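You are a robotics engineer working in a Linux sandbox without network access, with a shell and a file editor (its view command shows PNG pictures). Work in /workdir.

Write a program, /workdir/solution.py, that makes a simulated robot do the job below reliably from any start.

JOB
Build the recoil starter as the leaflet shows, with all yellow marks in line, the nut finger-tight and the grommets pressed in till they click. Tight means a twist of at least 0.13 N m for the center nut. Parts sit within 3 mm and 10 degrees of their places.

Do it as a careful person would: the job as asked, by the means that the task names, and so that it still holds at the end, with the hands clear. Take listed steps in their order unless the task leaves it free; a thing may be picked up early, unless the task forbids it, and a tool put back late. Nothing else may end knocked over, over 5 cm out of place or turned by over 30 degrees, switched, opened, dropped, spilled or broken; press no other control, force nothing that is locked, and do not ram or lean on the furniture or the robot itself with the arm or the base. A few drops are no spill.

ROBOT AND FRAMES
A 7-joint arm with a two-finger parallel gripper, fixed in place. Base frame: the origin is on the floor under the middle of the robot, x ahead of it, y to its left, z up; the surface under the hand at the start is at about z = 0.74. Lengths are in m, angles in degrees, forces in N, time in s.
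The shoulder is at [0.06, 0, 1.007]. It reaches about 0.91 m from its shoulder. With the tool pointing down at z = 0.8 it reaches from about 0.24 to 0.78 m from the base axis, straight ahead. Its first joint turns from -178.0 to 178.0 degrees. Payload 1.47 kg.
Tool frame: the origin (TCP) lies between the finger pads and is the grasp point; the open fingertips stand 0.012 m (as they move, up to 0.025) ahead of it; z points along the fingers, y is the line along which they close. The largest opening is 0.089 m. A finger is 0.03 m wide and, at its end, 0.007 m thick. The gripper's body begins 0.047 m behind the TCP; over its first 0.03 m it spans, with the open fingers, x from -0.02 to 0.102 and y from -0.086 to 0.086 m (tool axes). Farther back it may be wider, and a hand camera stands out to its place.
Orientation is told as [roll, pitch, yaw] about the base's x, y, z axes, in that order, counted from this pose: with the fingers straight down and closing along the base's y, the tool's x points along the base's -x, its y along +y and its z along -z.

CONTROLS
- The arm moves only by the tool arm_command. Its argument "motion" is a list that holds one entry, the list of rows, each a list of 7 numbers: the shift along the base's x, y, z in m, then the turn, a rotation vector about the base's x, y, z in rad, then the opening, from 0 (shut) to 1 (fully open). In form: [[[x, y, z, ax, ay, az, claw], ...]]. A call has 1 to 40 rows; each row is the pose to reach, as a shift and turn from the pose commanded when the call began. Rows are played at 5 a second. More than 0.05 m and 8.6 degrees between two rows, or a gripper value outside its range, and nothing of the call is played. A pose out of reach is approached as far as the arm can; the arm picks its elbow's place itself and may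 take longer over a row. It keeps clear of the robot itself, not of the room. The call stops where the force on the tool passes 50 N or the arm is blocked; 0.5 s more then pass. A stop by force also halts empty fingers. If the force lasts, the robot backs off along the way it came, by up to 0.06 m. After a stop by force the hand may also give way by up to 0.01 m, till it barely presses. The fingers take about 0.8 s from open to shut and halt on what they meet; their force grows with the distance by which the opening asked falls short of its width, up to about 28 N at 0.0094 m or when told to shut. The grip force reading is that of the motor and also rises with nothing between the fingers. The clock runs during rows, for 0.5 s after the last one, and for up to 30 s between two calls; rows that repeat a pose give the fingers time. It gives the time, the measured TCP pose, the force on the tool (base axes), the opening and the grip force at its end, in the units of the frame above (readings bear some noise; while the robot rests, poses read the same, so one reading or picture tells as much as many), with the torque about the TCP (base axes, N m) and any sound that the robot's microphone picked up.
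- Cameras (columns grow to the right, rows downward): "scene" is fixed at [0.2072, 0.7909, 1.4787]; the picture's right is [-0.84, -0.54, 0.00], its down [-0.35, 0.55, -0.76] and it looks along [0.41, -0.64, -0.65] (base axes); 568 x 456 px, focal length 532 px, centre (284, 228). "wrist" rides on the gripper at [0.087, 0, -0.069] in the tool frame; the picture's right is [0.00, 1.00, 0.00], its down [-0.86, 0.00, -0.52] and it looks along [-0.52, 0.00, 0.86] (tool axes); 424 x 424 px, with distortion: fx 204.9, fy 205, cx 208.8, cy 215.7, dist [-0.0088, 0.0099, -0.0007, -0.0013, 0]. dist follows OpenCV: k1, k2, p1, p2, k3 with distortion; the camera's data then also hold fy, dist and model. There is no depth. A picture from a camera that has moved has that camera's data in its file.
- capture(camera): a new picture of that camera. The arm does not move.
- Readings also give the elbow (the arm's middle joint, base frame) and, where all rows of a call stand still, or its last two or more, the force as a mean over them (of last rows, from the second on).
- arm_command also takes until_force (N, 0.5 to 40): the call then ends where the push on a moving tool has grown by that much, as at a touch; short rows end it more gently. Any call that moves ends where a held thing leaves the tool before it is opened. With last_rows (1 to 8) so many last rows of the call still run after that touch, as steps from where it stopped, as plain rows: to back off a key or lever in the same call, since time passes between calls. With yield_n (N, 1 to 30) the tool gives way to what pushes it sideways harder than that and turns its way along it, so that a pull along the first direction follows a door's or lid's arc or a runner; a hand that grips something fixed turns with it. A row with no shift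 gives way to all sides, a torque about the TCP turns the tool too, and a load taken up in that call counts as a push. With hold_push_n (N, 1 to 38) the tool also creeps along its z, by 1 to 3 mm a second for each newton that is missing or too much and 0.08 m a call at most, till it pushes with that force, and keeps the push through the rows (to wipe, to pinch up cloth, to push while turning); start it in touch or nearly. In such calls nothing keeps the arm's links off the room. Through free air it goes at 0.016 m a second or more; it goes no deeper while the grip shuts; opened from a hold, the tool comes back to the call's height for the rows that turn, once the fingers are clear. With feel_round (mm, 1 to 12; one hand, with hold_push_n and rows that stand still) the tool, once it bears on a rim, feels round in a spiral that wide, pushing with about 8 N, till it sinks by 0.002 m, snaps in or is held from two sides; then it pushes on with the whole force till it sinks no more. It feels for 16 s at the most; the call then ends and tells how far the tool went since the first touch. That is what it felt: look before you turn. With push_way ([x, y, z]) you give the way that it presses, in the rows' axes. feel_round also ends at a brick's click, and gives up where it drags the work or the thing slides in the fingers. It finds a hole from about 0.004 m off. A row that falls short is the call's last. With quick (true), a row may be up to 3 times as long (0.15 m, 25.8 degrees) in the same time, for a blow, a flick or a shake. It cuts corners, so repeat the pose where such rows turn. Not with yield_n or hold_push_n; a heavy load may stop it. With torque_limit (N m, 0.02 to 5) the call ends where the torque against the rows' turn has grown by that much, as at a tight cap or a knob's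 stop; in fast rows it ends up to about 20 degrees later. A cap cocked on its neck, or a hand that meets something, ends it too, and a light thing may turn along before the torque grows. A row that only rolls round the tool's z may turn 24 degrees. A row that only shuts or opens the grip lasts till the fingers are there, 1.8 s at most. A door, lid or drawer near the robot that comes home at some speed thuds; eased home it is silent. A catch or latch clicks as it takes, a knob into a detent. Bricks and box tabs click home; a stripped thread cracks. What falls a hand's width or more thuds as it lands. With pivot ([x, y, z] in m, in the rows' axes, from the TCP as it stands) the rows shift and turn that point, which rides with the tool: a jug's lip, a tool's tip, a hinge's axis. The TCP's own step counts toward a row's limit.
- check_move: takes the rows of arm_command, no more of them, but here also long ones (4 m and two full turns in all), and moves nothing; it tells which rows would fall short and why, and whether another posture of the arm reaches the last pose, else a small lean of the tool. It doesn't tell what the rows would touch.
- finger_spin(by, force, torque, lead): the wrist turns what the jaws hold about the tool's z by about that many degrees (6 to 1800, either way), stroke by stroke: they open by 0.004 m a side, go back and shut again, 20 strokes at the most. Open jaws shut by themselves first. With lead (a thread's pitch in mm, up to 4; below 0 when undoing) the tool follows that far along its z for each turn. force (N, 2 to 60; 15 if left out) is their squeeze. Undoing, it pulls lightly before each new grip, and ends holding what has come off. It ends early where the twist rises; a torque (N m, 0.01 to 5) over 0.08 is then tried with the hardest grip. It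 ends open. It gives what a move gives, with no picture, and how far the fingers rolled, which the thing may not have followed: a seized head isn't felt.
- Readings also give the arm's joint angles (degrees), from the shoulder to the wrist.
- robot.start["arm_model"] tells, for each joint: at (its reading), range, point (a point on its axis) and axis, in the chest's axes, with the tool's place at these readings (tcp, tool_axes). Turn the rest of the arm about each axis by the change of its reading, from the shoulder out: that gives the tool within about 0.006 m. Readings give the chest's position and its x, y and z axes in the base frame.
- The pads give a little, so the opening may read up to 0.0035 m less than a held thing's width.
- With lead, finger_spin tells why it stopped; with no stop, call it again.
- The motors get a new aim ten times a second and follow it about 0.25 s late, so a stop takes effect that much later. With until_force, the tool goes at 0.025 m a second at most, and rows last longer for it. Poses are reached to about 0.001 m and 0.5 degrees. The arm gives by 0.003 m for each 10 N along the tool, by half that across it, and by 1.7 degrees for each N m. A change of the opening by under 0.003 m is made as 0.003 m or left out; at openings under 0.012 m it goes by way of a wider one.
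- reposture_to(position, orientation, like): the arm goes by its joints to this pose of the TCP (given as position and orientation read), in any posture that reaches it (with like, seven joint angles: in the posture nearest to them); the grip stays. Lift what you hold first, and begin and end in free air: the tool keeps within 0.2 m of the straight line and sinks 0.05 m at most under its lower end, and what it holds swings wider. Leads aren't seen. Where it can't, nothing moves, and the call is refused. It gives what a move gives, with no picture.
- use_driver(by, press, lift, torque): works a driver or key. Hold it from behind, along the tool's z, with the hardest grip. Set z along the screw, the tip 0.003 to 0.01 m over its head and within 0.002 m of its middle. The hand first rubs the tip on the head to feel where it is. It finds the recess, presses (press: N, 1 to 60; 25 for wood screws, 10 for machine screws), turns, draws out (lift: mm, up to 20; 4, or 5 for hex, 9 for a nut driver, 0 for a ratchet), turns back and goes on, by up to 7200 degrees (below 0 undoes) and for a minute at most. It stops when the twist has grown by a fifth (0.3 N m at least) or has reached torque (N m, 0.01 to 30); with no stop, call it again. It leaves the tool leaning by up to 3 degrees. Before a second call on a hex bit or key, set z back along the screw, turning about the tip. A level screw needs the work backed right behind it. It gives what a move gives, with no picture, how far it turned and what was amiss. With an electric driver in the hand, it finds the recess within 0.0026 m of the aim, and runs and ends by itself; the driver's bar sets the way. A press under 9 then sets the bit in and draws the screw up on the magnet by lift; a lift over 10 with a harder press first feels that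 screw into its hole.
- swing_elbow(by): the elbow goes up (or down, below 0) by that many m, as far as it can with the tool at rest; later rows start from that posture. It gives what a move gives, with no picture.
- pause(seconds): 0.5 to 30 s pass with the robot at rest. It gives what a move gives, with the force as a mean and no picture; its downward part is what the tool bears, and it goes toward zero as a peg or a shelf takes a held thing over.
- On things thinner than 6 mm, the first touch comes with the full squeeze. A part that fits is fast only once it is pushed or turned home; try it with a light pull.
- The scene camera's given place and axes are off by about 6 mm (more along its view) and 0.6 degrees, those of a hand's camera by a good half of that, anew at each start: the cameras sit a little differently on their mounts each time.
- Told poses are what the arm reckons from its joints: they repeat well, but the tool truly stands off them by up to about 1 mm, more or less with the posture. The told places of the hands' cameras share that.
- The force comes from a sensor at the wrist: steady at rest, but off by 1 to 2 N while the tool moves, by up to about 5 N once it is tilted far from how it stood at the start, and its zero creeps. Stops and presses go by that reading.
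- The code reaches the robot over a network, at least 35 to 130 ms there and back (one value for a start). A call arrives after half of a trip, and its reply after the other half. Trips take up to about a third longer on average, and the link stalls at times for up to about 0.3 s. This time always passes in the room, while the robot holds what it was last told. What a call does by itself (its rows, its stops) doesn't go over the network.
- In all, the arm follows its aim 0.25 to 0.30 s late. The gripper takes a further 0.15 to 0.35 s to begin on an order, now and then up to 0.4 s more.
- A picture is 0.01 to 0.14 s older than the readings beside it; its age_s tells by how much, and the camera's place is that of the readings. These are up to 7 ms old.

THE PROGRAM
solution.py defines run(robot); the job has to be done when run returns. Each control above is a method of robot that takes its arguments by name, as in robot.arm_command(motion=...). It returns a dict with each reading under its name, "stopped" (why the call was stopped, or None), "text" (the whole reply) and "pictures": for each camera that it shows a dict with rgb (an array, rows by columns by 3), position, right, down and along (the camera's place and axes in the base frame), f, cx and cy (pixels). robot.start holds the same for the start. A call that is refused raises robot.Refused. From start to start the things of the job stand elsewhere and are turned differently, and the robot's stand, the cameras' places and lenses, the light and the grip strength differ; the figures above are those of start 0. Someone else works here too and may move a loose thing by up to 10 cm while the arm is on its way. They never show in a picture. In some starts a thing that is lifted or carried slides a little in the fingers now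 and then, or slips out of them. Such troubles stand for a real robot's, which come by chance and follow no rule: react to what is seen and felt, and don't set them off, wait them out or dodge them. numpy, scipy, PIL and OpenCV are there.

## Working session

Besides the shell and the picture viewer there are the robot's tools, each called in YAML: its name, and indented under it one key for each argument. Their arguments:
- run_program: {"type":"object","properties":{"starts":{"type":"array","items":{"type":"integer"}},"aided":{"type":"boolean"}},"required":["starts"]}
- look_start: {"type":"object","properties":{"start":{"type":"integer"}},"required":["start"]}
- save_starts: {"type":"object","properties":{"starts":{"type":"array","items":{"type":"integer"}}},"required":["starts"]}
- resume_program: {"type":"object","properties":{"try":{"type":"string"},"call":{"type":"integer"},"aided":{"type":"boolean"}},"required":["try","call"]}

Start 0 reads:
time_s: 0.0
position: [0.5326, -0.0433, 1.0435]
orientation: [0.0, 0.0, 0.0]
ft_force: [0.0, 0.0, 0.0]
ft_torque: [0.0, 0.0, 0.0]
grip_width: 0.0888
grip_force: 0.0
joint angles: [-109.2, -46.5, 74.3, 102.1, 44.4, 92.7, 141.2]
elbow: [0.175, 0.1751, 1.219]
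chest position: [0.0, 0.0, 1.0071]
chest axes: [[1.0, -0.0004, 0.0], [0.0004, 1.0, 0.0], [0.0, 0.0, 1.0]]
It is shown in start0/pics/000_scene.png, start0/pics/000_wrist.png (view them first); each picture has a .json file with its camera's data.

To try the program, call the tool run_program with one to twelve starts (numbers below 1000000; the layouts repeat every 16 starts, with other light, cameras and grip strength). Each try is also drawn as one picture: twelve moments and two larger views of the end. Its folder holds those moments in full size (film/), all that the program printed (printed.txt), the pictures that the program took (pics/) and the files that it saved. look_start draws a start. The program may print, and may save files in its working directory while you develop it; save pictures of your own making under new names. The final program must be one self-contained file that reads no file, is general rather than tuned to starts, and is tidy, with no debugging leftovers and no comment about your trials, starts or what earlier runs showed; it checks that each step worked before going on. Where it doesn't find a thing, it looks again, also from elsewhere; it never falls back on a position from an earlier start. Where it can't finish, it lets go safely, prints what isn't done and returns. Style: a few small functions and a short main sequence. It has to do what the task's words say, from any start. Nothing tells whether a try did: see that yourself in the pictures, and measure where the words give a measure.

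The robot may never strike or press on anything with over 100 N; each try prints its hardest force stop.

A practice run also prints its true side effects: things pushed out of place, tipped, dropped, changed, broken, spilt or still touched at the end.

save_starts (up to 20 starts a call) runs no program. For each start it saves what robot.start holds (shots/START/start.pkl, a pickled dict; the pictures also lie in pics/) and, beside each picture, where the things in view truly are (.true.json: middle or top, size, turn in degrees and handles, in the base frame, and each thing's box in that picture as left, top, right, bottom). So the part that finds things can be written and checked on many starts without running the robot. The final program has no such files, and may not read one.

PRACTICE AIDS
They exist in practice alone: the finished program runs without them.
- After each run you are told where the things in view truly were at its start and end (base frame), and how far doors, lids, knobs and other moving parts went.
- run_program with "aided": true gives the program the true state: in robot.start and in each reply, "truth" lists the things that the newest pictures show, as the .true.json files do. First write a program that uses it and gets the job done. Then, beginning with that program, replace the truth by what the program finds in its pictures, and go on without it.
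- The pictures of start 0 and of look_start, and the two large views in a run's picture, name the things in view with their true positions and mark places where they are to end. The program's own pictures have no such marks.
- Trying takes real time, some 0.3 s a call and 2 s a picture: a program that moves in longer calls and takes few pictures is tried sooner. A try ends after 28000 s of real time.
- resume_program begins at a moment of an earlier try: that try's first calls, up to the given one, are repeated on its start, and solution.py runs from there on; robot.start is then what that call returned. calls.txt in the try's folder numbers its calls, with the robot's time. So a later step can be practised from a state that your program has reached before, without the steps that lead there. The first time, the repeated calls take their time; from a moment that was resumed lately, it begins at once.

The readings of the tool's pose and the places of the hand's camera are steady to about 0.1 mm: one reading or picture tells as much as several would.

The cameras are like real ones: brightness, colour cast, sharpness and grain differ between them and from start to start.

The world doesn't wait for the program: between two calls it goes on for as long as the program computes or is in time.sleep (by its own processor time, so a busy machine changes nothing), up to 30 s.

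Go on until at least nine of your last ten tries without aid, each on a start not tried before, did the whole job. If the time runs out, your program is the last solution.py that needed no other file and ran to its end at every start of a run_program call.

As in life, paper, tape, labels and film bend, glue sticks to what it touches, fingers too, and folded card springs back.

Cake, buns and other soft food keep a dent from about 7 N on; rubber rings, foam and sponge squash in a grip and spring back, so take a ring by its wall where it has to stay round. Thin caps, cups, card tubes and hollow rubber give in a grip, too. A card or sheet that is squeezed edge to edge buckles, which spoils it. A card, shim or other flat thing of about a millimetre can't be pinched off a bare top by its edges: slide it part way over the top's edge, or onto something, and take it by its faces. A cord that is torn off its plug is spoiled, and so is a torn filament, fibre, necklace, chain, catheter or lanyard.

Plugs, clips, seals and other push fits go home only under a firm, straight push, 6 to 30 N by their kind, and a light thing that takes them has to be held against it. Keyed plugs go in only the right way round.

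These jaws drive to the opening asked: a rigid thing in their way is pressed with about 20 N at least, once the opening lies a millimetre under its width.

```bash
cd /workdir; ls -laR . | head -50; cat start0/pics/*.json; nproc; free -g; python3 -V
```

```text
.:
total 16
drwxr-xr-x  4 agent agent 4096 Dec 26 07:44 .
drwxr-xr-x 22 root  root  4096 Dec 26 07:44 ..
drwxr-xr-x  2 agent agent 4096 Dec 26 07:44 pics
drwxr-xr-x  3 agent agent 4096 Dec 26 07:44 start0

./pics:
total 8
drwxr-xr-x 2 agent agent 4096 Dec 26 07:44 .
drwxr-xr-x 4 agent agent 4096 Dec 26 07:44 ..

./start0:
total 12
drwxr-xr-x 3 agent agent 4096 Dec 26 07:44 .
drwxr-xr-x 4 agent agent 4096 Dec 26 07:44 ..
drwxr-xr-x 2 agent agent 4096 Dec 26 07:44 pics

./start0/pics:
total 656
drwxr-xr-x 2 agent agent   4096 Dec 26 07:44 .
drwxr-xr-x 3 agent agent   4096 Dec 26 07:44 ..
-rw-r--r-- 1 agent agent    199 Jan  1  1970 000_scene.json
-rw-r--r-- 1 agent agent 434784 Jan  1  1970 000_scene.png
-rw-r--r-- 1 agent agent    274 Jan  1  1970 000_wrist.json
-rw-r--r-- 1 agent agent 214238 Jan  1  1970 000_wrist.png
{"position": [0.2072, 0.7909, 1.4787], "right": [-0.8426, -0.5386, 0.0], "down": [-0.3511, 0.5493, -0.7583], "along": [0.4084, -0.6389, -0.6519], "f": 531.6, "cx": 284.0, "cy": 228.0, "age_s": 0.036}{"position": [0.4458, -0.0422, 1.1126], "right": [0.0, 1.0, -0.0008], "down": [0.8556, 0.0004, 0.5177], "along": [0.5177, -0.0006, -0.8556], "f": 204.9, "cx": 208.8, "cy": 215.7, "fy": 205.0, "dist": [-0.0088, 0.0099, -0.0007, -0.0013, 0], "model": "radial", "age_s": 0.041}2
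               total        used        free      shared  buff/cache   available
Mem:               3           0           3           0           0           3
Swap:              0           0           0
Python 3.13.15
```

View /workdir/start0/pics/000_scene.png

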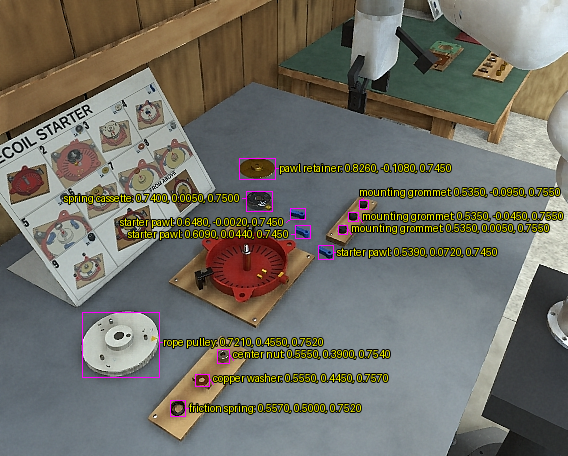

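View /workdir/start0/pics/000_wrist.png

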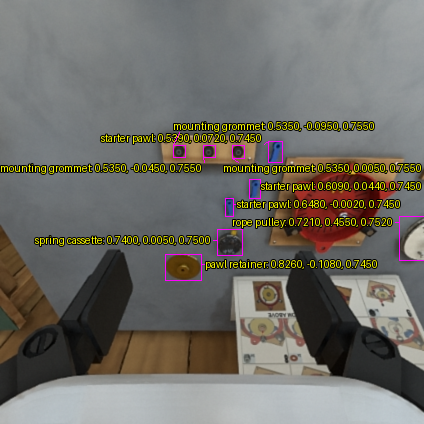

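save_starts:
  starts: [0,1,2,3,4,5,6,7,8,9,10,11,12,13,14,15]

```text
shots/0: start.pkl, pics/000_scene.true.json, pics/000_wrist.true.json
shots/1: start.pkl, pics/000_scene.true.json, pics/000_wrist.true.json
shots/2: start.pkl, pics/000_scene.true.json, pics/000_wrist.true.json
shots/3: start.pkl, pics/000_scene.true.json, pics/000_wrist.true.json
shots/4: start.pkl, pics/000_scene.true.json, pics/000_wrist.true.json
shots/5: start.pkl, pics/000_scene.true.json, pics/000_wrist.true.json
shots/6: start.pkl, pics/000_scene.true.json, pics/000_wrist.true.json
shots/7: start.pkl, pics/000_scene.true.json, pics/000_wrist.true.json
shots/8: start.pkl, pics/000_scene.true.json, pics/000_wrist.true.json
shots/9: start.pkl, pics/000_scene.true.json, pics/000_wrist.true.json
shots/10: start.pkl, pics/000_scene.true.json, pics/000_wrist.true.json
shots/11: start.pkl, pics/000_scene.true.json, pics/000_wrist.true.json
shots/12: start.pkl, pics/000_scene.true.json, pics/000_wrist.true.json
shots/13: start.pkl, pics/000_scene.true.json, pics/000_wrist.true.json
shots/14: start.pkl, pics/000_scene.true.json, pics/000_wrist.true.json
shots/15: start.pkl, pics/000_scene.true.json, pics/000_wrist.true.json
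```

```bash
cd /workdir; ls -R shots | head -40; cat shots/0/pics/*.true.json; pip list 2>/dev/null
```

```text
shots:
0
1
10
11
12
13
14
15
2
3
4
5
6
7
8
9

shots/0:
pics
start.pkl

shots/0/pics:
000_scene.json
000_scene.png
000_scene.true.json
000_wrist.json
000_wrist.png
000_wrist.true.json

shots/1:
pics
start.pkl

shots/1/pics:
000_scene.json
000_scene.png
000_scene.true.json
000_wrist.json
000_wrist.png
{"time_s": 0.0, "things": [{"name": "spring cassette", "centre": [0.74, 0.005, 0.75], "size": [0.056, 0.065, 0.02], "yaw": -104.0, "tilt": 0, "foot_top_z": [0.74, 0.76], "box": [246, 191, 272, 211]}, {"name": "rope pulley", "centre": [0.721, 0.455, 0.752], "size": [0.124, 0.124, 0.025], "yaw": -55.0, "tilt": 0, "foot_top_z": [0.74, 0.765], "box": [82, 312, 159, 377]}, {"name": "starter pawl", "centre": [0.539, 0.072, 0.745], "size": [0.015, 0.036, 0.01], "yaw": -95.0, "tilt": 0, "foot_top_z": [0.74, 0.751], "box": [318, 245, 333, 259]}, {"name": "starter pawl", "centre": [0.609, 0.044, 0.745], "size": [0.015, 0.036, 0.01], "yaw": -89.0, "tilt": 0, "foot_top_z": [0.74, 0.751], "box": [295, 225, 310, 238]}, {"name": "starter pawl", "centre": [0.648, -0.002, 0.745], "size": [0.015, 0.036, 0.01], "yaw": -78.0, "tilt": 0, "foot_top_z": [0.74, 0.751], "box": [290, 208, 305, 219]}, {"name": "friction spring", "centre": [0.557, 0.5, 0.752], "size": [0.022, 0.022, 0.009], "yaw": -97.0, "tilt": 0, "foot_top_z": [0.748, 0.757], "box": [170, 400, 185, 416]}, {"name": "pawl retainer", "centre": [0.826, -0.108, 0.745], "size": [0.088, 0.088, 0.011], "yaw": -121.0, "tilt": 0, "foot_top_z": [0.74, 0.751], "box": [239, 158, 275, 179]}, {"name": "copper washer", "centre": [0.555, 0.445, 0.757], "size": [0.022, 0.022, 0.002], "yaw": -90.0, "tilt": 0, "foot_top_z": [0.756, 0.758], "box":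 [195, 374, 209, 386]}, {"name": "center nut", "centre": [0.555, 0.39, 0.754], "size": [0.017, 0.02, 0.012], "yaw": -90.0, "tilt": 0, "foot_top_z": [0.748, 0.76], "box": [217, 349, 229, 363]}, {"name": "mounting grommet", "centre": [0.535, 0.005, 0.755], "size": [0.019, 0.019, 0.019], "yaw": -90.0, "tilt": 0, "foot_top_z": [0.746, 0.764], "box": [338, 225, 347, 234]}, {"name": "mounting grommet", "centre": [0.535, -0.045, 0.755], "size": [0.019, 0.019, 0.019], "yaw": -90.0, "tilt": 0, "foot_top_z": [0.746, 0.764], "box": [348, 212, 358, 221]}, {"name": "mounting grommet", "centre": [0.535, -0.095, 0.755], "size": [0.019, 0.019, 0.019], "yaw": -90.0, "tilt": 0, "foot_top_z": [0.746, 0.764], "box": [359, 200, 368, 209]}]}{"time_s": 0.0, "things": [{"name": "spring cassette", "centre": [0.74, 0.005, 0.75], "size": [0.056, 0.065, 0.02], "yaw": -104.0, "tilt": 0, "foot_top_z": [0.74, 0.76], "box": [217, 229, 242, 255]}, {"name": "rope pulley", "centre": [0.721, 0.455, 0.752], "size": [0.124, 0.124, 0.025], "yaw": -55.0, "tilt": 0, "foot_top_z": [0.74, 0.765], "box": [399, 216, 425, 260]}, {"name": "starter pawl", "centre": [0.539, 0.072, 0.745], "size": [0.015, 0.036, 0.01], "yaw": -95.0, "tilt": 0, "foot_top_z": [0.74, 0.751], "box": [268, 141, 282, 162]}, {"name": "starter pawl", "centre": [0.609, 0.044, 0.745], "size": [0.015, 0.036, 0.01], "yaw": -89.0, "tilt": 0, "foot_top_z": [0.74, 0.751], "box": [249, 179, 260, 198]}, {"name": "starter pawl", "centre": [0.648, -0.002, 0.745], "size": [0.015, 0.036, 0.01], "yaw": -78.0, "tilt": 0, "foot_top_z": [0.74, 0.751], "box": [225, 198, 233, 216]}, {"name": "friction spring", "centre": [0.557, 0.5, 0.752], "size": [0.022, 0.022, 0.009], "yaw": -97.0, "tilt": 0, "foot_top_z": [0.748, 0.757]}, {"name": "pawl retainer", "centre": [0.826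, -0.108, 0.745], "size": [0.088, 0.088, 0.011], "yaw": -121.0, "tilt": 0, "foot_top_z": [0.74, 0.751], "box": [165, 254, 201, 280]}, {"name": "copper washer", "centre": [0.555, 0.445, 0.757], "size": [0.022, 0.022, 0.002], "yaw": -90.0, "tilt": 0, "foot_top_z": [0.756, 0.758]}, {"name": "center nut", "centre": [0.555, 0.39, 0.754], "size": [0.017, 0.02, 0.012], "yaw": -90.0, "tilt": 0, "foot_top_z": [0.748, 0.76]}, {"name": "mounting grommet", "centre": [0.535, 0.005, 0.755], "size": [0.019, 0.019, 0.019], "yaw": -90.0, "tilt": 0, "foot_top_z": [0.746, 0.764], "box": [232, 145, 244, 158]}, {"name": "mounting grommet", "centre": [0.535, -0.045, 0.755], "size": [0.019, 0.019, 0.019], "yaw": -90.0, "tilt": 0, "foot_top_z": [0.746, 0.764], "box": [203, 145, 215, 157]}, {"name": "mounting grommet", "centre": [0.535, -0.095, 0.755], "size": [0.019, 0.019, 0.019], "yaw": -90.0, "tilt": 0, "foot_top_z": [0.746, 0.764], "box": [173, 145, 185, 157]}]}
```

```bash
cd /workdir; python3 -c "
import pickle,json,numpy as np
from PIL import Image
s=pickle.load(open('shots/0/start.pkl','rb'))
for k,v in s.items():
    if k=='pictures':
        for c,p in v.items(): print(c,{a:(b if a!='rgb' else b.shape) for a,b in p.items()})
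    else: print(k,v)
for g in range(4):
    W=Image.new('RGB',(568*2+424*2,456*2))
    for j in range(4):
        i=g*4+j
        s=pickle.load(open(f'shots/{i}/start.pkl','rb'))
        W.paste(Image.fromarray(s['pictures']['scene']['rgb']),((j%2)*992,(j//2)*456))
        W.paste(Image.fromarray(s['pictures']['wrist']['rgb']),((j%2)*992+568,(j//2)*456))
        print(i,s['position'],s['orientation'],s['pictures']['scene']['position'],s['pictures']['scene']['rgb'].shape,s['pictures']['wrist']['rgb'].shape, s['pictures']['wrist']['f'])
    W.save(f'/tmp/m{g}.png')
"; python3 -c "import cv2,scipy,numpy;print(cv2.__version__,scipy.__version__,numpy.__version__)"; python3 -c "import matplotlib"; python3 -c "import torch"; python3 -c "import sklearn"
```

```text
stopped None
text time_s: 0.0
position: [0.5326, -0.0433, 1.0435]
orientation: [0.0, 0.0, 0.0]
ft_force: [0.0, 0.0, 0.0]
ft_torque: [0.0, 0.0, 0.0]
grip_width: 0.0888
grip_force: 0.0
joint angles: [-109.2, -46.5, 74.3, 102.1, 44.4, 92.7, 141.2]
elbow: [0.175, 0.1751, 1.219]
chest position: [0.0, 0.0, 1.0071]
chest axes: [[1.0, -0.0004, 0.0], [0.0004, 1.0, 0.0], [0.0, 0.0, 1.0]]
time_s 0.0
position [0.5326, -0.0433, 1.0435]
orientation [0.0, 0.0, 0.0]
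ft_force [0.0, 0.0, 0.0]
ft_torque [0.0, 0.0, 0.0]
grip_width 0.0888
grip_force 0.0
joint angles [-109.2, -46.5, 74.3, 102.1, 44.4, 92.7, 141.2]
elbow [0.175, 0.1751, 1.219]
chest position [0.0, 0.0, 1.0071]
chest axes [[1.0, -0.0004, 0.0], [0.0004, 1.0, 0.0], [0.0, 0.0, 1.0]]
scene {'position': array([0.2072, 0.7909, 1.4787]), 'right': array([-0.8426, -0.5386,  0.    ]), 'down': array([-0.3511,  0.5493, -0.7583]), 'along': array([ 0.4084, -0.6389, -0.6519]), 'f': 531.6, 'cx': 284.0, 'cy': 228.0, 'age_s': 0.036, 'rgb': (456, 568, 3)}
wrist {'position': array([ 0.4458, -0.0422,  1.1126]), 'right': array([ 0.e+00,  1.e+00, -8.e-04]), 'down': array([8.556e-01, 4.000e-04, 5.177e-01]), 'along': array([ 5.177e-01, -6.000e-04, -8.556e-01]), 'f': 204.9, 'cx': 208.8, 'cy': 215.7, 'fy': 205.0, 'dist': array([-0.0088,  0.0099, -0.0007, -0.0013,  0.    ]), 'model': 'radial', 'age_s': 0.041, 'rgb': (424, 424, 3)}
arm_model {'at': [-109.21, -46.55, 74.31, 102.14, 44.4, 92.67, 141.2], 'range': [[-175.0, 175.0], [-116.0, 118.0], [-175.0, 175.0], [-3.0, 181.0], [-175.0, 175.0], [-95.0, 178.0], [-175.0, 175.0]], 'point': [[0.06, 0.0, 0.0], [0.06, 0.0, 0.0], [0.13, 0.2009, 0.2015], [0.1745, 0.175, 0.2118], [0.4731, 0.0046, 0.2833], [0.4731, 0.0046, 0.2833], [0.5324, -0.043, 0.1864]], 'axis': [[0.0, 0.0, 1.0], [0.9443, -0.3291, 0.0], [0.2389, 0.6855, 0.6877], [0.4733, 0.5362, -0.6989], [0.7787, -0.6256, 0.0473], [0.6263, 0.7796, 0.0], [0.0006, -0.0005, -1.0]], 'slides': [False, False, False, False, False, False, False], 'tcp': [0.5325, -0.0431, 0.0366], 'tool_axes': [[-1.0, -0.0004, -0.0006], [-0.0004, 1.0, -0.0005], [0.0006, -0.0005, -1.0]]}
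0 [0.5326, -0.0433, 1.0435] [0.0, 0.0, 0.0] [0.2072 0.7909 1.4787] (456, 568, 3) (424, 424, 3) 204.9
1 [0.4008, -0.0804, 1.0797] [-0.1, -0.2, 0.0] [0.0756 0.6353 1.4411] (456, 568, 3) (424, 424, 3) 204.9
2 [0.4332, -0.1641, 1.1055] [0.0, 0.0, 0.0] [0.3488 0.7433 1.5246] (456, 568, 3) (424, 424, 3) 204.9
3 [0.4475, -0.1171, 1.0288] [0.0, 0.0, 0.0] [0.4105 0.9288 1.3425] (456, 568, 3) (424, 424, 3) 204.9
4 [0.5283, -0.0729, 1.0115] [0.0, 0.0, -0.1] [0.3624 0.7809 1.4915] (456, 568, 3) (424, 424, 3) 204.9
5 [0.4291, 0.0651, 1.0288] [0.0, 0.0, -0.1] [ 0.1552 -0.4785  1.3547] (456, 568, 3) (424, 424, 3) 204.9
6 [0.4518, -0.0995, 1.0519] [0.0, -0.1, -0.1] [0.1892 0.7724 1.4374] (456, 568, 3) (424, 424, 3) 204.9
7 [0.4872, -0.1826, 1.059] [0.0, 0.0, -0.1] [0.4022 0.7164 1.595 ] (456, 568, 3) (424, 424, 3) 204.9
8 [0.3704, 0.1266, 1.0513] [0.0, 0.0, 0.0] [ 0.1401 -0.4254  1.3459] (456, 568, 3) (424, 424, 3) 204.9
9 [0.4451, 0.2949, 1.0274] [0.0, 0.0, 0.0] [ 0.3861 -0.3047  1.6681] (456, 568, 3) (424, 424, 3) 204.9
10 [0.3908, -0.0309, 1.09] [-0.2, 0.1, 0.2] [0.0163 0.9465 1.7582] (456, 568, 3) (424, 424, 3) 204.9
11 [0.3829, 0.059, 1.0709] [0.0, 0.0, 0.0] [ 0.3206 -0.435   1.4476] (456, 568, 3) (424, 424, 3) 204.9
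12 [0.4513, 0.101, 1.0127] [0.0, 0.1, 0.0] [ 0.6064 -0.6126  1.3682] (456, 568, 3) (424, 424, 3) 204.9
13 [0.3764, 0.2837, 1.0968] [0.0, 0.0, 0.0] [ 0.1958 -0.4246  1.4762] (456, 568, 3) (424, 424, 3) 204.9
14 [0.3637, 0.0113, 1.1038] [0.0, 0.0, 0.0] [0.3768 0.8016 1.4907] (456, 568, 3) (424, 424, 3) 204.9
15 [0.4522, -0.0965, 1.0461] [0.0, -0.1, -0.1] [0.1733 0.5639 1.6084] (456, 568, 3) (424, 424, 3) 204.9
4.12.0 1.16.1 2.3.5Traceback (most recent call last):
  File "<string>", line 1, in <module>
    import matplotlib
ModuleNotFoundError: No module named 'matplotlib'
Traceback (most recent call last):
  File "<string>", line 1, in <module>
    import torch
ModuleNotFoundError: No module named 'torch'
Traceback (most recent call last):
  File "<string>", line 1, in <module>
    import sklearn
ModuleNotFoundError: No module named 'sklearn'
```

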